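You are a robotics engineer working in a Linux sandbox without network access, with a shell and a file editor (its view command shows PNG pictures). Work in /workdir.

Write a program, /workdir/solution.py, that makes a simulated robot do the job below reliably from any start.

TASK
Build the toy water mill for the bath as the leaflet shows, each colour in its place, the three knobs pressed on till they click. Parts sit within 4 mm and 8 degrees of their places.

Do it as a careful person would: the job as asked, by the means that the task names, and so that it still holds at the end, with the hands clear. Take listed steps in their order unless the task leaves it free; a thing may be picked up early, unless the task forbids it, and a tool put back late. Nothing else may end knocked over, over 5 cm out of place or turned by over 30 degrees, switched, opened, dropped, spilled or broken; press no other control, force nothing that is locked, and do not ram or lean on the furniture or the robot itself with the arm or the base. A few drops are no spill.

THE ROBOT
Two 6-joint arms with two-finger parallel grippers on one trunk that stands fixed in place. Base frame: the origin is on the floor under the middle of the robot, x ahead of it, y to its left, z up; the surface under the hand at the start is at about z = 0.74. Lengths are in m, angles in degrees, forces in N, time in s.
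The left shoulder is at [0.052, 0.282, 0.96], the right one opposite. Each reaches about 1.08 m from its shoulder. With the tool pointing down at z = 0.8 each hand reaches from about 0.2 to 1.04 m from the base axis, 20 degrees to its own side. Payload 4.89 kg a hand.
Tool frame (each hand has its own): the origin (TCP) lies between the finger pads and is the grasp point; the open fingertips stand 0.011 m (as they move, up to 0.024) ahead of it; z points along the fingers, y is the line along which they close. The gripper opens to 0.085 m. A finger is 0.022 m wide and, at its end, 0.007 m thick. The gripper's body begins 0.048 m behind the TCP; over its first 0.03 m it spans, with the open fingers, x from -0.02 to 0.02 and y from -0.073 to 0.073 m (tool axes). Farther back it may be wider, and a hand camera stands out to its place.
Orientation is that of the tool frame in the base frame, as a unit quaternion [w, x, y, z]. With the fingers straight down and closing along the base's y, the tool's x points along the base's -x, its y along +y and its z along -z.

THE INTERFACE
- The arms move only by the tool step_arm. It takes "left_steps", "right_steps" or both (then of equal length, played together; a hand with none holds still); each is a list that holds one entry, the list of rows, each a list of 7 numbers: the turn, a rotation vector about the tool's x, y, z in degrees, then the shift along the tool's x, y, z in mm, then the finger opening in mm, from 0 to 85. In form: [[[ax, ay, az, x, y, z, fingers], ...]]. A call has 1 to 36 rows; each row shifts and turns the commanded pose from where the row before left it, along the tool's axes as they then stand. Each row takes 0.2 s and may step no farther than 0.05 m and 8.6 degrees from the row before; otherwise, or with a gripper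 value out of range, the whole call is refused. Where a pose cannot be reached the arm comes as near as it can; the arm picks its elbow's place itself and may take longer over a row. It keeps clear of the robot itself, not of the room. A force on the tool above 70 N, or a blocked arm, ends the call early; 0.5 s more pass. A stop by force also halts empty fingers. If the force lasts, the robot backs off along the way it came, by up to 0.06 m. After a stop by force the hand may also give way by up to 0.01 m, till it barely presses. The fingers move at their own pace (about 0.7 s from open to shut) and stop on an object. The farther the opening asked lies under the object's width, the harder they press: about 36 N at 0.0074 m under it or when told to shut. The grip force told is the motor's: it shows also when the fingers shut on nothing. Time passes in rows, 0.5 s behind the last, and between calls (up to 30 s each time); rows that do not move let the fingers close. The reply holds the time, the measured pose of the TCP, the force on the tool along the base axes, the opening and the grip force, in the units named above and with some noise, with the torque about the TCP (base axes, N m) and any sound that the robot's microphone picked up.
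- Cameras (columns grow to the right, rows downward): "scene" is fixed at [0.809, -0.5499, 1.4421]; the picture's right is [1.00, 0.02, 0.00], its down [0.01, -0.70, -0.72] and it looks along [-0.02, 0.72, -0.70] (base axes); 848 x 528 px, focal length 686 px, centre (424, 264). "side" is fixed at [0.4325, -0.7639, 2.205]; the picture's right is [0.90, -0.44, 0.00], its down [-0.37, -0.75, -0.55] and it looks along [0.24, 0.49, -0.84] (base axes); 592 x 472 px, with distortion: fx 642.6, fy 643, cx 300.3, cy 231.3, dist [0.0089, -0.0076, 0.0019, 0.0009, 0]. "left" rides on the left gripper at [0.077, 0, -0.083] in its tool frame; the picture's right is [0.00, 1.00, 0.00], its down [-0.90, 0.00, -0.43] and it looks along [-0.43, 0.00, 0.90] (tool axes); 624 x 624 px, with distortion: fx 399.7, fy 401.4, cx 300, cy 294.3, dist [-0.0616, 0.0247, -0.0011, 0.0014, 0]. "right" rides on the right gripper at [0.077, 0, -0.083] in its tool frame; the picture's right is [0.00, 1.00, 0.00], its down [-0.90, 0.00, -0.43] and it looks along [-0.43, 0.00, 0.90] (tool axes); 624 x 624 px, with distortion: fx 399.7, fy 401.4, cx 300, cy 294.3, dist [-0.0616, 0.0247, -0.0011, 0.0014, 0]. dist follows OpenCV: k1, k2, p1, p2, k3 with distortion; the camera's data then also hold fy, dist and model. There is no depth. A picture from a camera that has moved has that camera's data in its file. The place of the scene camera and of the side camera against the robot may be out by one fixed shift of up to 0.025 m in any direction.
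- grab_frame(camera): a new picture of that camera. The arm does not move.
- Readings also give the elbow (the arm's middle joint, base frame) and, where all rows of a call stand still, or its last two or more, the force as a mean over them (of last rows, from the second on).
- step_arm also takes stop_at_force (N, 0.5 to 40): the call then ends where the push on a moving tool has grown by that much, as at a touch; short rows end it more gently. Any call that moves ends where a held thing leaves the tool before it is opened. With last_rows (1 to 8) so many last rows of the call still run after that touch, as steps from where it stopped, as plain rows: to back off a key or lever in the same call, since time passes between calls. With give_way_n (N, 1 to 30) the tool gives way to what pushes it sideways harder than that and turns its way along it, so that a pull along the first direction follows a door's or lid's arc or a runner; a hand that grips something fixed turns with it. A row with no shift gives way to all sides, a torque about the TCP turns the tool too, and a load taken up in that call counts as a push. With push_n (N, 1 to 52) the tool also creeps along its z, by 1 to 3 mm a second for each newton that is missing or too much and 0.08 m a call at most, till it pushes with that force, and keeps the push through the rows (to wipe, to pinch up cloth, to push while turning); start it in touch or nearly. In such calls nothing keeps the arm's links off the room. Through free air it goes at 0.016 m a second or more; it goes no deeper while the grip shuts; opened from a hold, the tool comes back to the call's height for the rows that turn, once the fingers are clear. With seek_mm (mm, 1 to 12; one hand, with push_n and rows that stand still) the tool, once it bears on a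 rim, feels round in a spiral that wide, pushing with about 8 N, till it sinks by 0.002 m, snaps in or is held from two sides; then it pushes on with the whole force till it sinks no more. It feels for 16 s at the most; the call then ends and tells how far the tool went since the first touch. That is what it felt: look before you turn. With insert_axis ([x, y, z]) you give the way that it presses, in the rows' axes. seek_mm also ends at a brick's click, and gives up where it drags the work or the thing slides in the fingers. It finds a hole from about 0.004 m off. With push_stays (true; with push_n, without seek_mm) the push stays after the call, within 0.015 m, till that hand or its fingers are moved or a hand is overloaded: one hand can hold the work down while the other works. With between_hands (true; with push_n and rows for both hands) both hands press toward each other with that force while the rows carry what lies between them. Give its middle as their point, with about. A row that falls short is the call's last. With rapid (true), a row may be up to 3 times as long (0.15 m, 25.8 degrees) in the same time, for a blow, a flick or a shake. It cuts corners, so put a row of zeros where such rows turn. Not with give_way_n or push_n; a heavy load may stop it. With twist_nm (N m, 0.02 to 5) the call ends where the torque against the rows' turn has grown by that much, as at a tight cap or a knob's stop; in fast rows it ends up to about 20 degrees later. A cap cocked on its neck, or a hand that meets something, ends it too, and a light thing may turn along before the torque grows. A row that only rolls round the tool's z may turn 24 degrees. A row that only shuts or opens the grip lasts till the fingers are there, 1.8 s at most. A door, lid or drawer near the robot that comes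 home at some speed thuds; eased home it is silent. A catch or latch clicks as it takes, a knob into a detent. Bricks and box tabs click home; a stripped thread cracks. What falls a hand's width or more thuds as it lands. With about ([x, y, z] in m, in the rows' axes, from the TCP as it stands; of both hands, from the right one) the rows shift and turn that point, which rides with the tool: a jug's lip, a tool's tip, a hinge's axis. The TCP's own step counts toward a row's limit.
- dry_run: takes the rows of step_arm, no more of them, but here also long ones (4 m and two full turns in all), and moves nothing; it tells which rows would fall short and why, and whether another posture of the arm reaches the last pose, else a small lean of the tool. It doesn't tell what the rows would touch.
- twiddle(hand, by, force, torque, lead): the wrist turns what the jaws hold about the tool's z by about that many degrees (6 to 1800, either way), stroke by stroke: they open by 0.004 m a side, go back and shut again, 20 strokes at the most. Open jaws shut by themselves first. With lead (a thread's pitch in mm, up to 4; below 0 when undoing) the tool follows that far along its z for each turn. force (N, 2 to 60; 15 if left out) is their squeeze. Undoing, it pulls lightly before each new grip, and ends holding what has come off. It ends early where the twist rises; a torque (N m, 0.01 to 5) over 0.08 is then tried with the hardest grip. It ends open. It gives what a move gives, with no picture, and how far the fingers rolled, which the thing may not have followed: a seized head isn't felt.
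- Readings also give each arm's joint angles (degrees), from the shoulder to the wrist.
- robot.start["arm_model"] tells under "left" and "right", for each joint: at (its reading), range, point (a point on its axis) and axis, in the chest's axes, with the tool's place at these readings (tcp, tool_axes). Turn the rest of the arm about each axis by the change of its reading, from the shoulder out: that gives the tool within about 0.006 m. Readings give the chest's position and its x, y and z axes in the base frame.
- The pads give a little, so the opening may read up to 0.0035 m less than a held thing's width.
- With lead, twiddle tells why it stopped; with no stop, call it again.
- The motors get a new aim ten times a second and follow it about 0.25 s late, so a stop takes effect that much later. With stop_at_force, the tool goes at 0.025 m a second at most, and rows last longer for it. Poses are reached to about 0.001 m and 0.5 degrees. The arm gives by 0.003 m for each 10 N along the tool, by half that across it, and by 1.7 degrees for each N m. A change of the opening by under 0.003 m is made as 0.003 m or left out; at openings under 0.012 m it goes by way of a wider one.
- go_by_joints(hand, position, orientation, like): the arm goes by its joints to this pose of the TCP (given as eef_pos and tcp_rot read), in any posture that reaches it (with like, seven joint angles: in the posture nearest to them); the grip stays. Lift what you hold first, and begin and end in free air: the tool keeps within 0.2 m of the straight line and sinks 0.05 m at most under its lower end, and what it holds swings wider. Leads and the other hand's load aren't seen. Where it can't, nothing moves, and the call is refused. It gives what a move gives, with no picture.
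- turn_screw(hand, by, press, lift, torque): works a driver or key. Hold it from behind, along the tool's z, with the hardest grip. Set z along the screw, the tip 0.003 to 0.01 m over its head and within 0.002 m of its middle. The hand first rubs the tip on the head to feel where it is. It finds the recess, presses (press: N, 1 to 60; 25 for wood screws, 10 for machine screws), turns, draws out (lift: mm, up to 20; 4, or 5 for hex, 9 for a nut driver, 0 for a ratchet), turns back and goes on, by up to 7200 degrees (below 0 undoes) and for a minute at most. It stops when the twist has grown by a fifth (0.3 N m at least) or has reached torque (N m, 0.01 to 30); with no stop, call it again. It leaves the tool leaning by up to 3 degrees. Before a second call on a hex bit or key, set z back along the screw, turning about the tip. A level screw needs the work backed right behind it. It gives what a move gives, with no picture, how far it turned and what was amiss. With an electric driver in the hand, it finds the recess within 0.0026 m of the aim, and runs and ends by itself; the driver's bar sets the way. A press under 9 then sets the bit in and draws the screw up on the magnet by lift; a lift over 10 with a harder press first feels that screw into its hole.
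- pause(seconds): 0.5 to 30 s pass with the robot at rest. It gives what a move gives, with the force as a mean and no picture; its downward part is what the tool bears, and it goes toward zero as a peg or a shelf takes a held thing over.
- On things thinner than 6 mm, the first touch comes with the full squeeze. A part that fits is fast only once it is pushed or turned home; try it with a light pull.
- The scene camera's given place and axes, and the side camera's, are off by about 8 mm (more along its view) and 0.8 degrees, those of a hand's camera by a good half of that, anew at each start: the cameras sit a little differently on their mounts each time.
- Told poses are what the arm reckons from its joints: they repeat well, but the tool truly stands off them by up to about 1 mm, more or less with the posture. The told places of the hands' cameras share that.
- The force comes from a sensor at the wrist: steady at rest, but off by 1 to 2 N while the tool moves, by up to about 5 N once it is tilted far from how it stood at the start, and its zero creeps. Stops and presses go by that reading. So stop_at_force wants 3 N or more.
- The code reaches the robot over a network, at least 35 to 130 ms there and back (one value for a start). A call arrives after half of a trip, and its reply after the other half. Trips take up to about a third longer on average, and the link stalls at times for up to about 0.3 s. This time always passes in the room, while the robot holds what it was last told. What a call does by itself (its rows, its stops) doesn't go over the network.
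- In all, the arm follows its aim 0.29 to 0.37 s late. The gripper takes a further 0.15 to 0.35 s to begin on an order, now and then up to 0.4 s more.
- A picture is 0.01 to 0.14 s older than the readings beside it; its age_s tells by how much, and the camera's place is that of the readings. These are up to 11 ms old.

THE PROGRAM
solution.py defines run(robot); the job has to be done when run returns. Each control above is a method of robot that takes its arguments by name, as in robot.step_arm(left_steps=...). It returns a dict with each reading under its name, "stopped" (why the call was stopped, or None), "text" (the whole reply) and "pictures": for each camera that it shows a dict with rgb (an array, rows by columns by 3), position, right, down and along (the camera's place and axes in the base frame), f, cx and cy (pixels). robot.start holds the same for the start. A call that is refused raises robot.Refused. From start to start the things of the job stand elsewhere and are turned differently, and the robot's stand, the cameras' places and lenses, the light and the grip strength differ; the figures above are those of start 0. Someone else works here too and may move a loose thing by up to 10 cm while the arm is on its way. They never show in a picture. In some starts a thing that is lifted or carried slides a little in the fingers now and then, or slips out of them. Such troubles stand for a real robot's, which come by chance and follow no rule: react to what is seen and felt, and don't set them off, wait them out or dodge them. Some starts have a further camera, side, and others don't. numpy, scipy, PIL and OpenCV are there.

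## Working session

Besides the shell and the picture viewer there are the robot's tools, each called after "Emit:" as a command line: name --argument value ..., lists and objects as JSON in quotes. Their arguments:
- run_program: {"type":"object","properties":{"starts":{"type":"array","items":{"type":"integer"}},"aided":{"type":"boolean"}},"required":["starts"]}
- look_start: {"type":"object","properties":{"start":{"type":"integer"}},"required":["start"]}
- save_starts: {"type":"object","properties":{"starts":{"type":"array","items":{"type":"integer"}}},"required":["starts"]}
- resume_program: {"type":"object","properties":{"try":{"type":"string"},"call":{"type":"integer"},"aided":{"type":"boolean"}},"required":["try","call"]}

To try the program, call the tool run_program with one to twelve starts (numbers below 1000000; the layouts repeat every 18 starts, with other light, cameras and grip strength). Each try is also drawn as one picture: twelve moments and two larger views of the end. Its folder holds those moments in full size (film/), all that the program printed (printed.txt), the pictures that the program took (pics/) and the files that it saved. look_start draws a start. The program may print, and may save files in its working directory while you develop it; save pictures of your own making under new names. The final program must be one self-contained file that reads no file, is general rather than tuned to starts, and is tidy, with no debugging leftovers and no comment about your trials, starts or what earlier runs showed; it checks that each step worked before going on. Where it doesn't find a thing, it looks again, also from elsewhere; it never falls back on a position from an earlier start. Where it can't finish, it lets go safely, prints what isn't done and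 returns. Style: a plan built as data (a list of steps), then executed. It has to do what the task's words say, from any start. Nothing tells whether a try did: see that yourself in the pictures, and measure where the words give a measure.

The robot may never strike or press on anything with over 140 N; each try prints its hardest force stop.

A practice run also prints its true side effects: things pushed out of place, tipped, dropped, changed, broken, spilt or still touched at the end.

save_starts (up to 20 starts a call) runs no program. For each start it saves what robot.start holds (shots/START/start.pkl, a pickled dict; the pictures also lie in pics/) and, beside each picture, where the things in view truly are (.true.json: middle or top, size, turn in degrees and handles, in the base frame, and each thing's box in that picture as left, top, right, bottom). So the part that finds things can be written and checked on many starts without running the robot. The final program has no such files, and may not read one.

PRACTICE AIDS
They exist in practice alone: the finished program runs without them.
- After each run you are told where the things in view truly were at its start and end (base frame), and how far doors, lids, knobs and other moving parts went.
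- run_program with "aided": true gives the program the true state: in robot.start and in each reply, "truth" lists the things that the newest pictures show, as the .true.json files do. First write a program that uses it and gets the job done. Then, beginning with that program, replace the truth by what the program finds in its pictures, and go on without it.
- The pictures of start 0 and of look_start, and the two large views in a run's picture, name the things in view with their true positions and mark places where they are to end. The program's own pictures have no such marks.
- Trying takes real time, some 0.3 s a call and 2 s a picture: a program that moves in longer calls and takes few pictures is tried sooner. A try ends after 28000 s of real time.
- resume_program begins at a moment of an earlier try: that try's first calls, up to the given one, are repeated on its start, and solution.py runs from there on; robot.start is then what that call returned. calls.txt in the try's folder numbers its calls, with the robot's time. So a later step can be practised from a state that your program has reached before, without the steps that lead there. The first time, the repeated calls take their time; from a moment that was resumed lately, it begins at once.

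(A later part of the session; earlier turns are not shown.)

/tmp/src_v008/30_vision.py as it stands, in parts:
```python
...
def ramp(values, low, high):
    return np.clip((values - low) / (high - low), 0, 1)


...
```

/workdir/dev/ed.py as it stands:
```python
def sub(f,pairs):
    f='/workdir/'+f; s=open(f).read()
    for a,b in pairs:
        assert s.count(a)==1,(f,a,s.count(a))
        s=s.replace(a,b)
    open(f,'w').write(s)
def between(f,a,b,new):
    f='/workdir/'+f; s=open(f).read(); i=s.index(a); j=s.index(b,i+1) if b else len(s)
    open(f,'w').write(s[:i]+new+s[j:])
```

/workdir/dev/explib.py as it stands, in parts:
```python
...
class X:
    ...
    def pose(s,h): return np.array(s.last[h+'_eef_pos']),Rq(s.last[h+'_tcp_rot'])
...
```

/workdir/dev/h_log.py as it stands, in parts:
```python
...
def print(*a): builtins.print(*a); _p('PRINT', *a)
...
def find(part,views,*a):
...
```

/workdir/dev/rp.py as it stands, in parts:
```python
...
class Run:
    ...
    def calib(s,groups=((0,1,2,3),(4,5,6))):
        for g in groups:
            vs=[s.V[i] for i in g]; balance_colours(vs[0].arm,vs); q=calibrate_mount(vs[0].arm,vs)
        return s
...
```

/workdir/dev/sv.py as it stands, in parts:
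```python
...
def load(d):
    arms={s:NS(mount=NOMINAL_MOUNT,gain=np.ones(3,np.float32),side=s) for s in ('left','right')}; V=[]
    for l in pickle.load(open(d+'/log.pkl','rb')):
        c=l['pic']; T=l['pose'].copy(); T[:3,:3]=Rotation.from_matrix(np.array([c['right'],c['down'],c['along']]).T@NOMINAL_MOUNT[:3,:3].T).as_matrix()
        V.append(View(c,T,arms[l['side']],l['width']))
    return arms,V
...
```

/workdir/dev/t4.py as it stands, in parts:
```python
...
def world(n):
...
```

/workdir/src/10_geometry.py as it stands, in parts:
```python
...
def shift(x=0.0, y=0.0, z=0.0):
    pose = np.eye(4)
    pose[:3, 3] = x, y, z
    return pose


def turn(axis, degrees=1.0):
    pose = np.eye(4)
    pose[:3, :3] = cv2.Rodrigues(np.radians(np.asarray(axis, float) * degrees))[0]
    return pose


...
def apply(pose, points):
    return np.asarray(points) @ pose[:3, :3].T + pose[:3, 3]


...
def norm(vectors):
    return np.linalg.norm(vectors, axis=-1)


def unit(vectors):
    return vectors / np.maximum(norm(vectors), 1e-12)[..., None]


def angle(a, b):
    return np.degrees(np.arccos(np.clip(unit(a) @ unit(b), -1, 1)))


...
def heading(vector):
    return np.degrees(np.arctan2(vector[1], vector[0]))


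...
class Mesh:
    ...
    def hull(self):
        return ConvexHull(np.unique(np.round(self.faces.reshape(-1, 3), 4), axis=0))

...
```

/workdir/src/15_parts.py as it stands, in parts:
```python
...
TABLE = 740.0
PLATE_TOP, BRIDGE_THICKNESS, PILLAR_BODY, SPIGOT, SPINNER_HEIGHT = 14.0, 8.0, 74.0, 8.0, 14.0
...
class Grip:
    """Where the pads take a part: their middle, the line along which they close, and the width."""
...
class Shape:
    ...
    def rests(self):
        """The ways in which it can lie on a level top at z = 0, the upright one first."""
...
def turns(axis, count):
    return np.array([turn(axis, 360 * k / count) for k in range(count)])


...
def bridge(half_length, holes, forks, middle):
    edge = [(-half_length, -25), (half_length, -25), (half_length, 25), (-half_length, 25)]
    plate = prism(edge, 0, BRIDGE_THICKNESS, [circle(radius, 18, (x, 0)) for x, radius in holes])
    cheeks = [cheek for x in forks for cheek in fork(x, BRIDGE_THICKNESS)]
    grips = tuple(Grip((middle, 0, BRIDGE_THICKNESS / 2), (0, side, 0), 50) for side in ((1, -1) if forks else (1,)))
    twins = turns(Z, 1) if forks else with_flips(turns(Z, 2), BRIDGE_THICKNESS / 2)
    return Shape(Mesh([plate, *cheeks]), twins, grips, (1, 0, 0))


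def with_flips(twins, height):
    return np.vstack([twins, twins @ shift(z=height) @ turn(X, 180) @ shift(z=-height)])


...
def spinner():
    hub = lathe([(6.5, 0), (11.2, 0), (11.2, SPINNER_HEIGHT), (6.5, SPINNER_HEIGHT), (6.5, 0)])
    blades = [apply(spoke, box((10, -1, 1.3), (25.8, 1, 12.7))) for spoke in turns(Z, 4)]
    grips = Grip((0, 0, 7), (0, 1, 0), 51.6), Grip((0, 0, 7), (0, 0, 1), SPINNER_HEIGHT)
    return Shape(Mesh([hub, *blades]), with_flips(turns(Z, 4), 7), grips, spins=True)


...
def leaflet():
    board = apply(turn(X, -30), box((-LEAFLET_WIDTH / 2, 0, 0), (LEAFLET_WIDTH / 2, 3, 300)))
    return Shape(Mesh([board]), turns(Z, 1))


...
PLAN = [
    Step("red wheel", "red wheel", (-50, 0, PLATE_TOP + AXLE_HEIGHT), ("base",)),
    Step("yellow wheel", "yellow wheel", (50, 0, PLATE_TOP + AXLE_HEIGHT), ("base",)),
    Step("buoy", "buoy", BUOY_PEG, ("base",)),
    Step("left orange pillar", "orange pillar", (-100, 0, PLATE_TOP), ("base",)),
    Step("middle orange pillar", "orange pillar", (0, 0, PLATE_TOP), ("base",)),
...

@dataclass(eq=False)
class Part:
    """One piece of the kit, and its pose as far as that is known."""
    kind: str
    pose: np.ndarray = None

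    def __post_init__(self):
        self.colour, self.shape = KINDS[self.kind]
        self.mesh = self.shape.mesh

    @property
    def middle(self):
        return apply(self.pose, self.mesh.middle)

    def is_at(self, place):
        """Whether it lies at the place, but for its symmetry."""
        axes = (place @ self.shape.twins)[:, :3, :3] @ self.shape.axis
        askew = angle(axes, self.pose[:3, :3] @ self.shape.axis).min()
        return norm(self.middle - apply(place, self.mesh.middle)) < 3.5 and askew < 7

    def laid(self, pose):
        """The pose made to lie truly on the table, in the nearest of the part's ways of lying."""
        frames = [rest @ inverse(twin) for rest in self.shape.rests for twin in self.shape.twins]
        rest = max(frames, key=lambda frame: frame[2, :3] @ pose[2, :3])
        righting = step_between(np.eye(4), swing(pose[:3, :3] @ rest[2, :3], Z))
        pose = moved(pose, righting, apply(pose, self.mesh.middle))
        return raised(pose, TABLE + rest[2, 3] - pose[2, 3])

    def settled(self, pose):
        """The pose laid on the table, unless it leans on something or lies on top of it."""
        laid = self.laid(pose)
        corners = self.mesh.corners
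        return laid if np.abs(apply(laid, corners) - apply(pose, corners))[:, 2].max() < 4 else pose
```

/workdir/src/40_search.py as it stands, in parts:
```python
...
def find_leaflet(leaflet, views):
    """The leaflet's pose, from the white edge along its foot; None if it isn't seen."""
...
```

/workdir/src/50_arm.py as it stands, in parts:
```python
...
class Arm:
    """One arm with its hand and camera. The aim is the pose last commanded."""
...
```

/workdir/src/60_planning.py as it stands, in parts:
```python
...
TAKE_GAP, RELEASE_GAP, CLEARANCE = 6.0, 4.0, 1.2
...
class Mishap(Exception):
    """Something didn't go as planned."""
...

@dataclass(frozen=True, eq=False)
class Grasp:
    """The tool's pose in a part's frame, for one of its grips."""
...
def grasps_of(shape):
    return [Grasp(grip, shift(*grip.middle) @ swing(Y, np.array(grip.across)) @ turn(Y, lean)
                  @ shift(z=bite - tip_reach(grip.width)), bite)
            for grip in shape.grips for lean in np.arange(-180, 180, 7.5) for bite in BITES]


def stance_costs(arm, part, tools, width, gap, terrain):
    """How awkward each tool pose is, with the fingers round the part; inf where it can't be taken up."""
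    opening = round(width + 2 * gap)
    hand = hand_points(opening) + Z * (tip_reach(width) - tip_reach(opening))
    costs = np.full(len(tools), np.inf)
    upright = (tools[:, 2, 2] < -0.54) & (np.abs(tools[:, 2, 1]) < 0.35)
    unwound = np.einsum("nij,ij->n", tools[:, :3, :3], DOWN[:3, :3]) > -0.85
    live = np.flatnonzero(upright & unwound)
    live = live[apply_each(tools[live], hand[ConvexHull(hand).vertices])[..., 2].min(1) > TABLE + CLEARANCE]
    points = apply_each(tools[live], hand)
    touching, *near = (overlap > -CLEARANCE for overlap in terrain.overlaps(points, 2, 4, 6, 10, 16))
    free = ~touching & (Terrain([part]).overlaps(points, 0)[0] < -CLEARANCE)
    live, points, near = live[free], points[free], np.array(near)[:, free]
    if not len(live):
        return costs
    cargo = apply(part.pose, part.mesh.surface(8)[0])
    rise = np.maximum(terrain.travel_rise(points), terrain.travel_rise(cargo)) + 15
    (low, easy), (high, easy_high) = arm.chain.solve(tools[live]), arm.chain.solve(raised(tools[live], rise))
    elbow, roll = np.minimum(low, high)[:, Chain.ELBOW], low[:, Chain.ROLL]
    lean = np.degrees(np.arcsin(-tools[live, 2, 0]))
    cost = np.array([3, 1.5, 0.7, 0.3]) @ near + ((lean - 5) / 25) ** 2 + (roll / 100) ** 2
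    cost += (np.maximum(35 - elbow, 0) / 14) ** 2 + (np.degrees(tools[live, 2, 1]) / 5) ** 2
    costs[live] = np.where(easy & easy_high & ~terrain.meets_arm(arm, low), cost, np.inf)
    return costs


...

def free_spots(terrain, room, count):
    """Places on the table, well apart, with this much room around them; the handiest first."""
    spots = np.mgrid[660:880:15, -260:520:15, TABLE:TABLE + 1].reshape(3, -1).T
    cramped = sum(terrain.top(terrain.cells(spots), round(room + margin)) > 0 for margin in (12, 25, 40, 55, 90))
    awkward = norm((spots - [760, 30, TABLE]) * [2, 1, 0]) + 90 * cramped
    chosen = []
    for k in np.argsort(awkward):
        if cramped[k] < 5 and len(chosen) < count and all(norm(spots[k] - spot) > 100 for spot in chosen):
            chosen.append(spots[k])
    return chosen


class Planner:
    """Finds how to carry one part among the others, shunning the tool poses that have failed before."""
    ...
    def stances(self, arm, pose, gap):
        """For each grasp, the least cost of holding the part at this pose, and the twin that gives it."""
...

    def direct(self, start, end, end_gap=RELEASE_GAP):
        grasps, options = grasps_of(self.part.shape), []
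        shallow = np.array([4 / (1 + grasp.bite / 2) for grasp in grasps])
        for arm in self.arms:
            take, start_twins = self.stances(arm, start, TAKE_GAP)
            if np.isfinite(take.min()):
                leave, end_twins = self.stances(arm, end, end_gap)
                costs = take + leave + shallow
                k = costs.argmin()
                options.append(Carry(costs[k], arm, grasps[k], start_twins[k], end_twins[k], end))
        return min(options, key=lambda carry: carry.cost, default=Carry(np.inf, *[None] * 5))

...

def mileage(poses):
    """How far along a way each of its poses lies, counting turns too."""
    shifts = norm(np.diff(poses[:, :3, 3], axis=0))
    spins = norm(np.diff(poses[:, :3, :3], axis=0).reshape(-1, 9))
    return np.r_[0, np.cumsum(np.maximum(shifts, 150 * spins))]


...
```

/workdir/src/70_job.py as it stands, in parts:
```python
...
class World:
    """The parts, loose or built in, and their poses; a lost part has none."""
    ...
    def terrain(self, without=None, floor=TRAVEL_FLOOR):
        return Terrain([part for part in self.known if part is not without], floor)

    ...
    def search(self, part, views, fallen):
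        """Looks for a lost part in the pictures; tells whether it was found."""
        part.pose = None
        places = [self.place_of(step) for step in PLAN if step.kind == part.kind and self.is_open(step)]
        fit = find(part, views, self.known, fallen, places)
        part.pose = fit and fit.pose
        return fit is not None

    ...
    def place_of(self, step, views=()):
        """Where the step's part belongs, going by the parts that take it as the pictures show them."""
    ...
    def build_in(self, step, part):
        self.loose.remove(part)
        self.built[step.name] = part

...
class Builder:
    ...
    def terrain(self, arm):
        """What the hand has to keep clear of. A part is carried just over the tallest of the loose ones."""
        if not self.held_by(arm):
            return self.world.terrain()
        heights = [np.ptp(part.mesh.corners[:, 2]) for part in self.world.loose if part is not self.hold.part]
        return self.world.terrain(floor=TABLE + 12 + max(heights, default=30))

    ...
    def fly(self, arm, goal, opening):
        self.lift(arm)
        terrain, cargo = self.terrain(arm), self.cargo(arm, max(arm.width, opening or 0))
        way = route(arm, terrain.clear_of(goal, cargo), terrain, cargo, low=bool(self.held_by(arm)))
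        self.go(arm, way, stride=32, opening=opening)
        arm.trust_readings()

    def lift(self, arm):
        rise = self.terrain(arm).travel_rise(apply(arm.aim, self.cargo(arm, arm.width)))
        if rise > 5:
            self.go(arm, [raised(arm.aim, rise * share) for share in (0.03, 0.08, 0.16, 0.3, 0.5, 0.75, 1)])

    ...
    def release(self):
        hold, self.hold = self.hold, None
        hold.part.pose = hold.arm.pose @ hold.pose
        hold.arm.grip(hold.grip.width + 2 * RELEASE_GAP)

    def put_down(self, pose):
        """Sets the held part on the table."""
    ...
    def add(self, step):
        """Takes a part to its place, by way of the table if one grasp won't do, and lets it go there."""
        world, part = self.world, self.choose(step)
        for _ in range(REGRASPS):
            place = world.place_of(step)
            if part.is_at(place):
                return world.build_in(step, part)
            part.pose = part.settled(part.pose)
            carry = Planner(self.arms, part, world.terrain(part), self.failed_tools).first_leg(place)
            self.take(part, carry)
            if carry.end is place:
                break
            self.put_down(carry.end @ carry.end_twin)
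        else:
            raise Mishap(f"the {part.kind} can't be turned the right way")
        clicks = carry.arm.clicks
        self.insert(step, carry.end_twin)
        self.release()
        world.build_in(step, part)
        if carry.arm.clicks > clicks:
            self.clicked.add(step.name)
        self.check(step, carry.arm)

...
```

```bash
# development harness: logs everything to out.txt / log.pkl
import pickle, sys, time, traceback, builtins
np.set_printoptions(precision=2, suppress=True, linewidth=250)
_OUT = open('out.txt', 'w', buffering=1); _LOG = []; _S = dict(calls=0, truth=None, b=None, t=0, seen={})
def _p(*a): builtins.print(*a, file=_OUT)
def print(*a): builtins.print(*a); _p('PRINT', *a)
_NAMES={'water mill base':'base','long mill bridge':'long bridge','short mill bridge':'short bridge','mill spinner':'spinner','mill sieve':'sieve','toy buoy':'buoy'}
def _kind(t): return _NAMES.get(t['name']) or t['name'].replace(' mill','').replace(' paddle','')
def _true(kind, mid):
    th=[t for t in (_S['truth'] or []) if _kind(t)==kind]
    if not th: return ''
    t=min(th,key=lambda t:norm(np.array(t['centre'])*1000-mid)); return 'true-est %s tilt %s yaw %s'%(np.array(t['centre'])*1000-mid,t['tilt'],t['yaw'])
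class _Robot:
    def __init__(s, r): s.r=r; s.start=r.start; s.Refused=r.Refused
    def step_arm(s, **k):
        r=s.r.step_arm(**k); _S['calls']+=1; side='left' if 'left_steps' in k else 'right'; _S['t']=r['time_s']
        _LOG.append(('step',k,{a:b for a,b in r.items() if a not in ('pictures','truth')}))
        extra=[l for l in r['text'].split('\n') if not l.startswith(('time_s','left_','right_','chest','truth')) and 'joints allow' not in l]
        _p('  #%d t%.0f %s n%d %s'%(_S['calls'],r['time_s'],side[0],len(k[side+'_steps'][0]),k.get('stop_at_force','')),np.array(r[side+'_eef_pos'])*1000,'F',r.get(side+'_mean force') or r[side+'_wrist_force'],'w %.1f'%(1000*r[side+'_grip_width']),' '.join(extra)[:230].replace("the force on the tool changed by as much as was asked; the commanded pose now lies on the row's line, as far along as the tool got",'TOUCH'))
        return r
    def grab_frame(s, **k):
        r=s.r.grab_frame(**k); _S['calls']+=1; _S['truth']=r.get('truth')
        if isinstance(_S['truth'],dict): _S['truth']=_S['truth'].get('things')
        _LOG.append(('grab',k,{'pictures':{c:{a:(b if a!='rgb' else cv2.imencode('.png',b)[1]) for a,b in p.items()} for c,p in r['pictures'].items()},'truth':_S['truth']}))
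        _p('  #%d LOOK'%_S['calls'],k['camera'],'pic',sum(l[0]=='grab' for l in _LOG)-1)
        b=_S['b']
        for t in _S['truth'] or []:
            kd=_kind(t); ps=[p for p in b.world.known if p.kind==kd]
            if ps and not (b.hold and b.hold.part.kind==kd):
                d=min(norm(p.middle-np.array(t['centre'])*1000) for p in ps)
                if d>6 and _S['seen'].get(kd)!=round(d/5): _S['seen'][kd]=round(d/5); _p('    OFF',kd,'%.0f'%d,t['centre'],t['tilt'],t['yaw'])
        return r
_fh=Builder.follow_held
def _follow_held(self,view):
    p0=view.carried.pose; _depth[0]+=1; _fh(self,view); _depth[0]-=1; c=view.carried; d=step_between(p0,c.pose); d[:3]=c.middle-apply(p0,c.mesh.middle)
    f=_fit(c,c.pose,[view],self.world.known,STEADY,(2.5,)); _p('    SLID' if norm(d[:3])>2 or norm(d[3:])>2 else '    held',c.kind,'%d/%d'%(f.count,f.expected),'d',d,_true(c.kind,c.middle))
Builder.follow_held=_follow_held
_fit=fit_part; _depth=[0]
def fit_part(part,pose,views,others,freedom,*a):
    f=_fit(part,pose,views,others,freedom,*a)
    if not _depth[0]:
        mid=apply(f.pose,part.mesh.middle); d=step_between(pose,f.pose); d[:3]=mid-apply(pose,part.mesh.middle)
        _p('    fit',part.kind,'v%d'%len(views),'%d/%d'%(f.count,f.expected),'cov %.2f'%coverage(part,f.pose,views,others),'at',mid.round(1),'d',d,_true(part.kind,mid))
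    return f
_find=find
def find(part,views,*a):
    t=time.time(); _depth[0]+=1; f=_find(part,views,*a); _depth[0]-=1
    _p('    find',part.kind,f and ('%d/%d'%(f.count,f.expected),apply(f.pose,part.mesh.middle).round(1),f.pose[2,:3],_true(part.kind,apply(f.pose,part.mesh.middle))),'%.1fs'%(time.time()-t)); return f
_sip=World.seen_in_place
def _seen(self,step,views):
    _depth[0]+=1; r=_sip(self,step,views); _depth[0]-=1; p=self.built[step.name]; f=_fit(p,p.pose,views,self.known,STEADY,(2.5,)); pl=self.place_of(step)
    _p('    check',step.name,r,'v%d %d/%d'%(len(views),f.count,f.expected),'off',p.middle-apply(pl,p.mesh.middle),_true(p.kind,p.middle)); return r
World.seen_in_place=_seen
def _wrap(name,show=lambda *a,**k:''):
    f=getattr(Builder,name)
    def g(self,*a,**k):
        _S['b']=self; _p(name.upper(),show(*a,**k),'real %.0f'%(time.time()-_S['t0'])); return f(self,*a,**k)
    setattr(Builder,name,g)
_perf=Builder.perform
def _perform(self,step):
    if not self.hold:
        w=self.world
        _ST[_S['calls']]=dict(arms=[(a.mount,a.gain,a.aim,a.opening) for a in self.arms],loose=[(p.kind,p.pose) for p in w.loose],built={n:(p.kind,p.pose) for n,p in w.built.items()},leaflet=w.leaflet.pose,clicked=set(self.clicked),start={k:v for k,v in self.arms[0].robot.start.items() if k not in ('pictures','truth')})
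        pickle.dump(_ST,open('states.pkl','wb')); pickle.dump((self.arms[0].robot.start,_LOG),open('log.pkl','wb'))
    return _perf(self,step)
_ST={}; Builder.perform=_perform
def _lean(T): return '%.0f/%.0f'%(np.degrees(np.arcsin(-T[2,0])),wrapped(heading(T[:,1])-90))
_wrap('perform',lambda s:'%s call %d'%(s.name,_S['calls'])); _wrap('take',lambda p,c:'%s %s cost %.1f w %.0f bite %s %s>%s'%(p.kind,c.arm.side,c.cost,c.grasp.grip.width,c.grasp.bite,_lean(p.pose@c.start_twin@c.grasp.tool),_lean(c.end@c.end_twin@c.grasp.tool)))
for _n in 'insert press release survey put_down inspect track_down'.split(): _wrap(_n)
_move=Arm.move
def _mv(self,w,*a,**k):
    ok=_move(self,w,*a,**k); _OUT.seek(_OUT.tell()-1); _p(' g-p',step_between(self.pose,w[-1])[:3].round(1)); return ok
Arm.move=_mv
_run=run
def run(robot):
    _S['t0']=time.time()
    try:
        if 'arm_model' not in robot.start or robot.start['time_s']>1:
            d,c=open('/workdir/dev/resume.txt').read().split(); st=pickle.load(open('/workdir/runs/%s/states.pkl'%d,'rb'))[int(c)]; _S['calls']=int(c)
            r=_Robot(robot); r.start={**st['start'],**{k:v for k,v in robot.start.items() if k!='arm_model'}}; _init=Builder.__init__; _sv=Builder.survey
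            def init(self,robot):
                _init(self,robot); self.calibrated=set(self.arms); w=self.world; self.clicked=st['clicked']
                for a,(a.mount,a.gain,a.aim,a.opening) in zip(self.arms,st['arms']): pass
                w.loose=[Part(*e) for e in st['loose']]; w.built={n:Part(*e) for n,e in st['built'].items()}; w.base=w.built['base']; w.leaflet.pose=st['leaflet']
            def sv(self,first): Builder.survey=_sv
            Builder.__init__=init; Builder.survey=sv; _run(r)
        else: _run(_Robot(robot))
    except Exception: _p(traceback.format_exc()); builtins.print(traceback.format_exc()[-700:])
    pickle.dump((robot.start,_LOG),open('log.pkl','wb')); builtins.print('real %.0f'%(time.time()-_S['t0']))
E
cat > t4.py <<'E'
from sv import *
def world(n):
    T=truth_of(n); parts=[]
    for k,v in T.items():
        if k in KINDS:
            for c,y in v: p=Part(k); p.pose=shift(c[0],c[1],TABLE)@turn(Z,y)@p.shape.rests[0]; parts.append(p)
    b=[p for p in parts if p.kind=='base'][0]
    for k,dy in (('white knob',-18),('white knob',30),('red knob',100)): parts.append(Part(k,shift(b.pose[0,3]-107,b.pose[1,3]+dy,TABLE)))
    L={1:(986,79,-89),2:(1019,133,-105),3:(1085,124,-104),4:(1001,298,-94),5:(1061,46,-80),6:(1097,283,-100)}.get(n)
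    return b,parts,[Part('leaflet',shift(L[0],L[1],TABLE)@turn(Z,L[2]))] if L else []
f=lambda T:'%.0f/%.0f'%(np.degrees(np.arcsin(-T[2,0])),wrapped(heading(T[:,1])-90))
def plan(arms,p,others,end,name):
    o=''
    for leg in range(4):
        ter=Terrain(others)
        try: c=Planner(arms,p,ter,[]).first_leg(end)
        except Mishap as m: p.pose=end; return o+' !!%s %s;'%(name,m)
        a,e=p.pose@c.start_twin@c.grasp.tool,c.end@c.end_twin@c.grasp.tool
        o+=' %s:%s %.0f w%.0f b%g %s>%s%s;'%(name.replace('pillar','').replace('middle','m').replace('left','l'),c.arm.side[0],c.cost,c.grasp.grip.width,c.grasp.bite,f(a),f(e),'' if c.end is end else ' FERRY%.0f'%angle(c.end[2,:3],Z))
        cargo=np.vstack([hand_points(round(c.grasp.grip.width)),apply(inverse(c.grasp.tool),p.mesh.surface(8)[0])])
        c.arm.aim=ter.clear_of(a,cargo)
        try: route(c.arm,ter.clear_of(e,cargo),ter,cargo,True)
        except Mishap: o+=' NOROUTE'
        p.pose=c.end
        if c.end is end: return o
    p.pose=end; return o+' !!LOOP'
if __name__=='__main__':
  for n in map(int,sys.argv[1:]):
    st=pickle.load(open('../shots/%d/start.pkl'%n,'rb')); arms=[Arm(NS(start=st),s) for s in ('left','right')]
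    b,parts,L=world(n); loose=[p for p in parts if p is not b]; print('start',n,b.pose[:2,3]); t=time.time(); o=''
    for step in PLAN:
        p=[p for p in loose if p.kind==step.kind]
        if not p: print('missing',step.kind); continue
        p=p[0]; loose.remove(p); others=[q for q in parts if q is not p]+L
        o+=plan(arms,p,others,b.pose@shift(*step.place),step.name)
        if step.clicks:
            a,tip=pressing_stance(arms,p,Terrain(others)); o+=' press %s %s;'%(a.side[0],f(p.pose@tip))
    print(o,'t %.0f'%(time.time()-t))
    for look in (LOOKOUTS,FAR_LOOKOUTS): print([[bool(a.reaches(Terrain(parts+L).clear_of(p,hand_points(85)))) for p,_ in look[a.side]] for a in arms])
E
python3 t4.py 1 5
```

```text
start 1 [884. 160.]
 red wheel:l 1 w58 b16 0/5>0/1; yellow wheel:l 1 w58 b12 7/-10>7/1; buoy:l 1 w28 b7 7/-6>7/31; l orange :l 1 w22 b16 7/8>7/76; m orange :l 2 w22 b16 15/2>15/-89; purple :l 1 w22 b16 7/15>7/-59; long bridge:l 3 w50 b2.5 -0/-83>-0/-89; pink wheel:r 2 w58 b16 15/72>15/91 FERRY0; pink wheel:l 1 w58 b16 7/1>7/1; spinner:l 1 w52 b4 7/-1>7/1; small funnel:l 2 w40 b16 15/-43>15/-74; red knob:l 2 w22 b7 7/30>7/-44; press l 4/-14; l green :l 3 w22 b5.5 23/-27>22/-74; m green :l 1 w22 b16 7/-28>7/-74; short bridge:l 3 w50 b2.5 -0/-105>-0/-89; l white knob:l 2 w22 b7 7/-45>7/1; press l 0/1; m white knob:l 2 w22 b7 7/-15>7/-14; press l 4/-14; large funnel:l 1 w56 b16 7/5>7/-59; sieve:l 2 w14 b2.5 7/19>7/1; t 20
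[[True, True, True, True], [True, True, True]]
[[True, True, True], [True, True, False]]
start 5 [908. 146.]
 red wheel:l 1 w58 b16 0/1>0/9; yellow wheel:l 1 w58 b12 15/14>15/9; buoy:l 1 w28 b7 7/-16>7/24; l orange :l 1 w22 b16 -0/6>-0/-66; m orange :l 1 w22 b16 15/-3>15/-81; purple :l 2 w22 b16 23/13>23/-51; long bridge:l 3 w50 b2.5 -0/-91>-0/-81; pink wheel:r 1 w58 b16 8/-5>8/9 FERRY0; pink wheel:l 1 w58 b16 7/9>7/9; spinner:l 3 w52 b2.5 15/0>15/9; small funnel:l 2 w40 b9 23/-46>23/-51; red knob:l 3 w22 b5.5 15/0>15/-36; press l 12/-21; l green :l 5 w22 b9 30/-33>30/-51; m green :l 1 w22 b16 15/-20>15/-66; short bridge:l 4 w50 b1 7/-102>7/-81; l white knob:l 2 w22 b7 7/-45>7/-6; press l 4/-6; m white knob:l 2 w22 b7 7/0>7/-21; press l 8/-21; large funnel:l 1 w56 b16 7/11>7/-51; sieve:l 2 w14 b2.5 7/8>7/-6; t 20
[[True, True, True, True], [True, True, True]]
[[True, True, True], [True, True, False]]
```

```bash
cd /workdir/dev; sed -i 's/np.array(\[3, 1.5, 0.7, 0.3\]) @ near/np.array([1.5, 0.6, 0.3, 0.15]) @ near/' ../src/60_planning.py; cat > t5.py <<'E'
from t4 import *
n=1; st=pickle.load(open('../shots/%d/start.pkl'%n,'rb')); arms=[Arm(NS(start=st),s) for s in ('left','right')]
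b,parts,L=world(n); loose=[p for p in parts if p is not b]
for step in PLAN:
    p=[p for p in loose if p.kind==step.kind][0]; loose.remove(p); others=[q for q in parts if q is not p]+L; end=b.pose@shift(*step.place); at=p.middle
    if step.name in sys.argv[1:]:
        for rest in p.shape.rests[1:]:
            for yaw in ((0,) if p.shape.turned and abs(rest[2,2])>.99 else (0,70,180,250)):
                p.pose=shift(at[0],at[1],TABLE)@turn(Z,yaw)@rest; t=time.time()
                print(step.name,'%.0f'%angle(rest[2,:3],Z),yaw,plan(arms,p,others,end,''),'%.0fs'%(time.time()-t),flush=True)
    p.pose=end
E
(timeout 560 python3 t5.py "red wheel" buoy "left orange pillar" spinner "left white knob" > /tmp/a.txt 2>&1 &) ; timeout 560 python3 t5.py "small funnel" "large funnel" sieve "short bridge" "long bridge" > /tmp/b.txt 2>&1; sleep 5; cat /tmp/a.txt /tmp/b.txt
```

```text
red wheel 58 0  :l 4 w58 b12 -28/-90>30/1; 4s
red wheel 58 70  :l 4 w58 b12 -13/-20>45/1; 0s
red wheel 58 180  :l 4 w58 b12 -28/90>30/1; 0s
red wheel 58 250  :l 5 w58 b16 20/-20>-38/91 FERRY0; :l 4 w58 b12 30/-89>30/1; 2s
buoy 90 0  :l 13 w28 b1 37/9>-52/-149; 1s
buoy 90 70  :r 8 w28 b1 0/-101>0/-35 FERRY90; :r 10 w28 b2.5 -45/-35>45/1; 6s
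buoy 90 180  :r 5 w28 b9 0/9>0/100 FERRY90; :r 11 w28 b2.5 -45/100>45/1; 5s
buoy 90 250  :l 15 w28 b0 -44/79>45/1; 1s
left orange pillar 90 0  :l 7 w22 b5.5 7/9>7/-80 FERRY90; :l 13 w22 b0 -37/100>52/-44; 3s
left orange pillar 90 70  :l 7 w22 b5.5 -0/79>-0/-80 FERRY90; :l 13 w22 b0 -37/100>52/-44; 3s
left orange pillar 90 180  :l 7 w22 b5.5 0/9>0/100 FERRY90; :l 13 w22 b0 -37/100>52/-44; 3s
left orange pillar 90 250  :l 5 w22 b5.5 0/79>0/100 FERRY90; :l 13 w22 b0 -37/100>52/-44; 3s
spinner 90 0  :l 1 w14 b16 7/-45>7/-44 FERRY90; :l 1 w14 b16 7/-44>7/-44 FERRY90; :l 1 w14 b16 7/-44>7/-44 FERRY90; :l 1 w14 b16 7/-44>7/-44 FERRY90; !!LOOP 17s
spinner 90 70  :r 0 w14 b16 7/25>7/46 FERRY90; :r 0 w14 b16 7/46>7/46 FERRY90; :r 0 w14 b16 7/46>7/46 FERRY90; :r 0 w14 b16 7/46>7/46 FERRY90; !!LOOP 16s
spinner 90 180  :l 1 w14 b16 7/-45>7/-44 FERRY90; :l 1 w14 b16 7/-44>7/-44 FERRY90; :l 1 w14 b16 7/-44>7/-44 FERRY90; :l 1 w14 b16 7/-44>7/-44 FERRY90; !!LOOP 17s
spinner 90 250  :r 0 w14 b16 7/25>7/46 FERRY90; :r 0 w14 b16 7/46>7/46 FERRY90; :r 0 w14 b16 7/46>7/46 FERRY90; :r 0 w14 b16 7/46>7/46 FERRY90; !!LOOP 16s
left white knob 90 0  :l 14 w22 b0 37/9>-52/91; 1s
left white knob 90 70  :l 13 w22 b0 -37/-101>52/1; 1s
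left white knob 90 180  :l 2 w21 b9 2/-81>2/-125 FERRY90; :r 13 w22 b0 -37/-35>52/46; 7s
left white knob 90 250  :l 3 w21 b9 2/-11>2/-125 FERRY90; :r 13 w22 b0 -37/-35>52/46; 7s
left white knob 180 0  :l 13 w22 b0 -52/-120>37/-35 FERRY90; :r 13 w22 b0 -37/-35>52/46; 7s
long bridge 165 0  !! the long bridge can't be grasped where it lies; 3s
long bridge 165 70  !! the long bridge can't be grasped where it lies; 0s
long bridge 165 180  !! the long bridge can't be grasped where it lies; 0s
long bridge 165 250  !! the long bridge can't be grasped where it lies; 0s
small funnel 76 0  :l 7 w40 b12 38/4>-38/-119; 1s
small funnel 76 70  :r 8 w40 b12 -38/-106>38/61; 1s
small funnel 76 180  :r 4 w40 b16 -0/4>-0/95 FERRY76; :r 7 w40 b9 -30/95>45/61; 4s
small funnel 76 250  :r 10 w40 b9 -23/74>52/76; 1s
small funnel 180 0  :r 1 w40 b4 -0/15>-0/31 FERRY180; :r 1 w40 b4 -0/31>-0/31 FERRY180; :r 1 w40 b4 -0/31>-0/31 FERRY180; :r 1 w40 b4 -0/31>-0/31 FERRY180; !!LOOP 31s
short bridge 90 0  !! the short bridge can't be grasped where it lies; 0s
short bridge 90 70  !! the short bridge can't be grasped where it lies; 0s
short bridge 90 180  !! the short bridge can't be grasped where it lies; 0s
short bridge 90 250  !! the short bridge can't be grasped where it lies; 0s
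large funnel 64 0  :l 5 w56 b16 33/3>-30/91; 1s
large funnel 64 70  :l 6 w56 b12 -26/-107>38/-44; 1s
large funnel 64 180  :l 5 w56 b12 -26/3>38/-44; 0s
large funnel 64 250  :l 5 w56 b12 -26/73>38/-44; 1s
large funnel 180 0  :l 1 w56 b4 -0/0>-0/-14 FERRY180; :l 1 w56 b4 -0/-14>-0/-14 FERRY180; :l 1 w56 b4 -0/-14>-0/-14 FERRY180; :l 1 w56 b4 -0/-14>-0/-14 FERRY180; !!LOOP 16s
sieve 130 0  :l 2 w50 b12 2/9>2/-35 FERRY130; :l 2 w50 b12 2/-35>2/-35 FERRY130; :l 2 w50 b12 2/-35>2/-35 FERRY130; :l 2 w50 b12 2/-35>2/-35 FERRY130; !!LOOP 21s
sieve 130 70  :l 3 w50 b12 2/79>2/-35 FERRY130; :l 2 w50 b12 2/-35>2/-35 FERRY130; :l 2 w50 b12 2/-35>2/-35 FERRY130; :l 2 w50 b12 2/-35>2/-35 FERRY130; !!LOOP 21s
sieve 130 180  :l 2 w50 b12 5/9>5/-35 FERRY130; :l 2 w50 b12 5/-35>5/-35 FERRY130; :l 2 w50 b12 5/-35>5/-35 FERRY130; :l 2 w50 b12 5/-35>5/-35 FERRY130; !!LOOP 21s
sieve 130 250  :l 3 w50 b12 5/79>5/-35 FERRY130; :l 2 w50 b12 5/-35>5/-35 FERRY130; :l 2 w50 b12 5/-35>5/-35 FERRY130; :l 2 w50 b12 5/-35>5/-35 FERRY130; !!LOOP 21s
sieve 180 0  :l 3 w50 b12 30/15>-20/-35 FERRY130; :l 2 w50 b12 2/-35>2/-35 FERRY130; :l 2 w50 b12 2/-35>2/-35 FERRY130; :l 2 w50 b12 2/-35>2/-35 FERRY130; !!LOOP 21s
```

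```bash
cd /workdir/dev; python3 - <<'E'
from ed import *
between('src/60_planning.py','@dataclass\nclass Carry','def free_spots','''@dataclass(eq=False)
class Stop:
    """Where a part is let go, and the pose at which it then comes to rest."""
    release: np.ndarray
    rest: np.ndarray
    effort: float = 0.0


@dataclass
class Carry:
    """A way to take a part from a pose to a stop with one grasp. The twins turn it at both ends."""
    cost: float
    arm: Arm = None
    grasp: Grasp = None
    start_twin: np.ndarray = None
    end_twin: np.ndarray = None
    stop: Stop = None


def tipped(shape, rest, other):
    """Poses, tipped on the table from one rest toward another, from which the part drops back into the first."""
    corners = shape.mesh.hull.points[shape.mesh.hull.vertices]
    toward = max(shape.twins[:, :3, :3] @ other[2, :3] @ rest[:3, :3].T, key=lambda up: up[2])
    axis, poses = np.cross(toward, Z), []
    for degrees in range(5, 85, 5):
        pose = turn(unit(axis), degrees) @ rest
        lowest = min(corners, key=lambda corner: corner @ pose[2, :3])
        poses.append(shift(*apply(rest, lowest) * [1, 1, 0] - apply(pose, lowest)) @ pose)
    heights = [apply(pose, shape.mesh.mass_centre)[2] for pose in poses]
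    safe = int(np.argmax(heights)) - 3
    return [poses[safe], poses[safe // 2]] if norm(axis) > 0.3 and safe > 1 else []


''')
between('src/60_planning.py','    def direct(','def mileage','''    def carry(self, start, stop, into_mill=False):
        """The best single grasp from a pose to a stop."""
        grasps, options = grasps_of(self.part.shape), [Carry(np.inf)]
        shallow = np.array([4 / (1 + grasp.bite / 2) for grasp in grasps])
        for arm in self.arms:
            take, start_twins = self.stances(arm, start, TAKE_GAP)
            if np.isfinite(take.min()):
                leave, end_twins = self.stances(arm, stop.release, RELEASE_GAP if into_mill else TAKE_GAP)
                costs = take + leave + shallow + stop.effort + 10 * into_mill * ramp(leave, 3, 6)
                k = costs.argmin()
                options.append(Carry(costs[k], arm, grasps[k], start_twins[k], end_twins[k], stop))
        return min(options, key=lambda carry: carry.cost)

    def stopovers(self, spot, yaw, tumbled):
        """Ways to set the part down at a spot, to be grasped anew: upright or, if it has tumbled, in any way."""
        shape, stops = self.part.shape, []
        rests = shape.rests if tumbled else shape.rests[:1]
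        for k, rest in enumerate(rests):
            leaning = [pose for other in rests[k + 1:] for pose in tipped(shape, rest, other)]
            for spin in (0, 90, 180, 270, 45, 225):
                there = shift(*spot) @ turn(Z, yaw + spin)
                if spin == 0 or not (shape.turned and abs(rest[2, 2]) > 0.99):
                    resting = there @ rest
                    stops.append(Stop(resting, resting, 3))
                stops += [Stop(there @ pose, resting, 4 + angle(pose[2, :3], rest[2, :3]) / 12) for pose in leaning]
        return stops

    def first_leg(self, end):
        """The carry to begin with: to the end, or to a stopover from which the end is easier to reach."""
        start = self.part.pose
        best = self.carry(start, end, into_mill=True)
        cost, tumbled = best.cost, (start @ self.part.shape.twins)[:, 2, 2].max() < 0.98
        for spot in free_spots(self.terrain, self.part.mesh.radius, 3):
            if cost < (25 if best.stop is not end else 12):
                break
            stops = self.stopovers(spot, heading(end.rest[:, 0]), tumbled)
            rests = {id(stop.rest): stop.rest for stop in stops}
            onward = {key: self.carry(rest, end, into_mill=True).cost for key, rest in rests.items()}
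            for key in [*rests] * 2 * tumbled:
                ways = [self.carry(rests[key], stop).cost + onward[id(stop.rest)] for stop in stops]
                onward[key] = min(onward[key], *ways)
            for stop in stops:
                first = self.carry(start, stop)
                if first.cost + onward[id(stop.rest)] < cost:
                    best, cost = first, first.cost + onward[id(stop.rest)]
        if not np.isfinite(cost):
            raise Mishap(f"the {self.part.kind} can't be grasped where it lies")
        return best


''')
sub('src/60_planning.py',[('np.abs(tools[:, 2, 1]) < 0.35','np.abs(tools[:, 2, 1]) < 0.6'),('''(np.degrees(tools[live, 2, 1]) / 5) ** 2''','''np.abs(np.degrees(tools[live, 2, 1])) / 2.5''')])
sub('src/15_parts.py',[('''    twins = turns(Z, 1) if forks''','''    grips += () if forks else (Grip((0, 17, BRIDGE_THICKNESS / 2), (0, 0, 1), BRIDGE_THICKNESS),)
    twins = turns(Z, 1) if forks''')])
sub('src/70_job.py',[('''            place = world.place_of(step)
            if part.is_at(place):
                return world.build_in(step, part)
''','''            place = world.place_of(step)
            if part.is_at(place):
                world.build_in(step, part)
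                return
'''),('''            carry = Planner(self.arms, part, world.terrain(part), self.failed_tools).first_leg(place)
            self.take(part, carry)
            if carry.end is place:
                break
            self.put_down(carry.end @ carry.end_twin)
''','''            end = Stop(place, place)
            carry = Planner(self.arms, part, world.terrain(part), self.failed_tools).first_leg(end)
            self.take(part, carry)
            if carry.stop is end:
                break
            self.put_down(carry.stop.release @ carry.end_twin)
            part.pose = carry.stop.rest
'''),('''        self.lift(arm)
        hold.part.pose = pose
''','''        self.lift(arm)
''')])
sub('dev/h_log.py',[("_lean(c.end@c.end_twin@c.grasp.tool)","_lean(c.stop.release@c.end_twin@c.grasp.tool)")])
sub('dev/t4.py',[(".first_leg(end)",".first_leg(E:=Stop(end,end))"),("c.end@c.end_twin","c.stop.release@c.end_twin"),("'' if c.end is end else ' FERRY%.0f'%angle(c.end[2,:3],Z)","'' if c.stop is E else ' FERRY%.0f>%.0f'%(angle(c.stop.release[2,:3],Z),angle(c.stop.rest[2,:3],Z))"),("p.pose=c.end\n","p.pose=c.stop.rest\n"),("if c.end is end: return","if c.stop is E: return")])
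E
sed -i 's/(0,70,180,250)/(20,200)/' t5.py
(OMP_NUM_THREADS=1 timeout 560 python3 t5.py "red wheel" buoy "left orange pillar" spinner "left white knob" > /tmp/a.txt 2>&1 &) ; OMP_NUM_THREADS=1 timeout 560 python3 t5.py "small funnel" "large funnel" sieve "short bridge"  > /tmp/b.txt 2>&1; sleep 5; cat /tmp/a.txt /tmp/b.txt
```

```text
red wheel 58 20  :l 4 w58 b12 -20/-70>37/1; 3s
red wheel 58 200  :l 4 w58 b12 -28/110>30/1; 0s
Traceback (most recent call last):
  File "/workdir/dev/t5.py", line 10, in <module>
    print(step.name,'%.0f'%angle(rest[2,:3],Z),yaw,plan(arms,p,others,end,''),'%.0fs'%(time.time()-t),flush=True)
                                                   ~~~~^^^^^^^^^^^^^^^^^^^^^^
  File "/workdir/dev/t4.py", line 16, in plan
    try: c=Planner(arms,p,ter,[]).first_leg(E:=Stop(end,end))
           ~~~~~~~~~~~~~~~~~~~~~~~~~~~~~~~~^^^^^^^^^^^^^^^^^^
  File "/workdir/dev/../src/60_planning.py", line 215, in first_leg
    for key in [*rests] * 2 * tumbled:
               ~~~~~~~~~~~~~^~~~~~~~~
TypeError: can't multiply sequence by non-int of type 'numpy.bool'
small funnel 76 20  :l 9 w40 b7 45/24>-30/76; 4s
Traceback (most recent call last):
  File "/workdir/dev/t5.py", line 10, in <module>
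    print(step.name,'%.0f'%angle(rest[2,:3],Z),yaw,plan(arms,p,others,end,''),'%.0fs'%(time.time()-t),flush=True)
                                                   ~~~~^^^^^^^^^^^^^^^^^^^^^^
  File "/workdir/dev/t4.py", line 16, in plan
    try: c=Planner(arms,p,ter,[]).first_leg(E:=Stop(end,end))
           ~~~~~~~~~~~~~~~~~~~~~~~~~~~~~~~~^^^^^^^^^^^^^^^^^^
  File "/workdir/dev/../src/60_planning.py", line 215, in first_leg
    for key in [*rests] * 2 * tumbled:
               ~~~~~~~~~~~~~^~~~~~~~~
TypeError: can't multiply sequence by non-int of type 'numpy.bool'
```

```bash
cd /workdir/dev; sed -i 's/for key in \[\*rests\] \* 2 \* tumbled:/for key in 2 * [*rests] if tumbled else ():/' ../src/60_planning.py
(OMP_NUM_THREADS=1 timeout 560 python3 t5.py buoy "left orange pillar" spinner "left white knob" > /tmp/a.txt 2>&1 &) ; OMP_NUM_THREADS=1 timeout 560 python3 t5.py "small funnel" "large funnel" sieve "short bridge"  > /tmp/b.txt 2>&1; sleep 15; cat /tmp/a.txt /tmp/b.txt
```

```text
buoy 90 20  :l 13 w28 b2.5 -45/-151>45/1; 17s
buoy 90 200  :l 16 w28 b4 -22/29>43/15 FERRY25>0; :l 1 w28 b7 7/-14>7/31; 5s
left orange pillar 90 20  :l 16 w22 b0 -15/29>-15/100 FERRY90>90; :l 16 w22 b0 -37/-80>52/-44; 7s
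left orange pillar 90 200  :l 11 w22 b5.5 7/29>7/100 FERRY90>90; :l 16 w22 b0 -37/100>52/-44; 7s
spinner 90 20  !! the spinner can't be grasped where it lies; 5s
spinner 90 200  !! the spinner can't be grasped where it lies; 5s
left white knob 90 20  :r 16 w22 b2.5 22/29>-33/-30 FERRY35>0; :l 1 w22 b7 7/-14>7/1; 5s
left white knob 90 200  :l 5 w21 b9 2/-61>2/-80 FERRY90>90; :r 15 w22 b4 -15/10>40/15 FERRY35>0; :l 1 w22 b7 7/-14>7/1; 10s
left white knob 180 0  :r 14 w22 b2.5 37/60>-27/97 FERRY115>90; :l 15 w22 b4 -15/-80>40/-30 FERRY35>0; :l 1 w22 b7 7/-14>7/1; 19s
small funnel 76 20  :l 9 w40 b7 45/24>-30/76; 4s
small funnel 76 200  :r 12 w40 b12 -8/24>48/1 FERRY20>0; :l 2 w40 b12 22/-44>22/-59; 15s
small funnel 180 0  :r 16 w40 b1 -15/-15>44/-36 FERRY121>76; :r 9 w40 b9 -30/-36>45/61; 14s
short bridge 90 20  :l 22 w8 b1 -0/20>-0/-44 FERRY65>0; :l 3 w50 b2.5 -0/-44>-0/-89; 2s
short bridge 90 200  :l 22 w8 b1 -0/20>-0/-44 FERRY65>0; :l 3 w50 b2.5 -0/-44>-0/-89; 2s
large funnel 64 20  :l 7 w56 b16 33/23>-30/91; 1s
large funnel 64 200  :l 6 w56 b12 -26/23>38/-44; 1s
large funnel 180 0  :l 18 w56 b0 -23/15>43/9 FERRY114>64; :l 6 w56 b12 -26/4>38/-44; 10s
sieve 130 20  :l 18 w50 b9 40/29>-30/-116 FERRY60>0; :l 2 w14 b2.5 7/-29>7/1; 11s
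sieve 130 200  :l 18 w50 b9 -32/29>37/-71 FERRY60>0; :l 2 w14 b2.5 7/-29>7/1; 11s
sieve 180 0  :l 7 w50 b12 30/15>-20/-35 FERRY130>130; :r 18 w50 b9 40/-35>-30/64 FERRY60>0; :l 2 w14 b2.5 7/-29>7/1; 38s
```

```bash
cd /workdir/dev; python3 - <<'E'
from ed import *
sub('src/60_planning.py',[('np.abs(tools[:, 2, 1]) < 0.6','np.abs(tools[:, 2, 1]) < 0.35'),
('''                costs = take + leave + shallow + stop.effort + 10 * into_mill * ramp(leave, 3, 6)
''','''                slanting = (stop.release @ end_twins @ tools)[:, 2, 2] > -0.78
                costs = take + leave + shallow + stop.effort + 10 * into_mill * slanting
'''),('''        shallow = np.array([4 / (1 + grasp.bite / 2) for grasp in grasps])
''','''        tools = np.array([grasp.tool for grasp in grasps])
        shallow = np.array([4 / (1 + grasp.bite / 2) for grasp in grasps])
''')])
sub('src/15_parts.py',[('''    grips += () if forks else (Grip((0, 17, BRIDGE_THICKNESS / 2), (0, 0, 1), BRIDGE_THICKNESS),)
''',''),('''    grips = Grip((0, 0, 7), (0, 1, 0), 51.6), Grip((0, 0, 7), (0, 0, 1), SPINNER_HEIGHT)
''','''    grips = (Grip((0, 0, SPINNER_HEIGHT / 2), (0, 1, 0), 51.6),)
'''),('with_flips(turns(Z, 4), 7), grips','with_flips(turns(Z, 4), SPINNER_HEIGHT / 2), grips')])
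E
cat > k4.py <<'E'
# general search on the survey pictures after the knob's falls in run 008
from rp import *
R=Run('008').calib(); st=pickle.load(open(R.dir+'/states.pkl','rb')); print(sorted(st)[-6:])
for call,ids in ((315,range(95,102)),(458,range(116,123))):
    s=st[min(st,key=lambda c:abs(c-call))]; V=[R.V[i] for i in ids]; w=World()
    w.loose=[Part(*e) for e in s['loose']]; w.built={n:Part(*e) for n,e in s['built'].items()}; w.base=w.built['base']; w.leaflet.pose=find_leaflet(w.leaflet,V)
    for p in w.loose:
        p.pose=None; t=time.time(); ok=w.search(p,V,True); print(p.kind,ok and (p.middle,p.pose[2,:3]),'%.1fs'%(time.time()-t))
    for n in ('red knob','spinner','left white knob','small funnel','short bridge','buoy'):
        p=w.built[n]; old=p.pose; p.pose=None; t=time.time(); f=find(p,V,w.known,True); print(n,f and (apply(f.pose,p.mesh.middle)-apply(old,p.mesh.middle),f.pose[2,:3],f.count,f.expected),'%.1fs'%(time.time()-t)); p.pose=old
E
OMP_NUM_THREADS=1 python3 k4.py; cd ..; python3 dev/build.py dev/h_log.py
```

```text
[315, 386, 392, 458, 504, 520]
large funnel (array([786.89, 351.82, 762.1 ]), array([-0., -0.,  1.])) 4.3s
sieve (array([651.77, 439.65, 753.01]), array([-0.,  0.,  1.])) 3.6s
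white knob (array([612.3 ,  88.02, 750.93]), array([ 0.99,  0.16, -0.  ])) 3.5s
red knob None 3.2s
spinner None 2.7s
left white knob None 3.4s
small funnel (array([1.87, 0.42, 8.02]), array([0.53, 0.85, 0.01]), 76, 123) 3.2s
short bridge (array([-12.68,   2.88,  -4.17]), array([-0.01, -0.64,  0.77]), 150, 306) 3.2s
buoy (array([ 0.34, -0.02, -1.15]), array([ 0., -0.,  1.]), 124, 136) 3.1s
large funnel (array([786.96, 351.96, 762.08]), array([0., 0., 1.])) 4.1s
sieve (array([651.58, 439.76, 753.01]), array([ 0., -0.,  1.])) 3.4s
white knob (array([596.11, 135.62, 750.68]), array([0.99, 0.16, 0.  ])) 3.4s
red knob (array([258.31, 495.26, -42.73]), array([ 0.38, -0.59,  0.71]), 16, 24) 3.2s
spinner None 2.8s
left white knob (array([-297.24,  347.79, -179.03]), array([ 0.99,  0.16, -0.  ]), 19, 40) 3.4s
small funnel (array([-4.68,  3.99,  7.64]), array([-0.83, -0.42, -0.37]), 105, 156) 3.3s
short bridge None 3.2s
buoy (array([ 0.3 , -0.33, -1.03]), array([-0., -0.,  1.]), 122, 133) 3.3s
1942 lines
```

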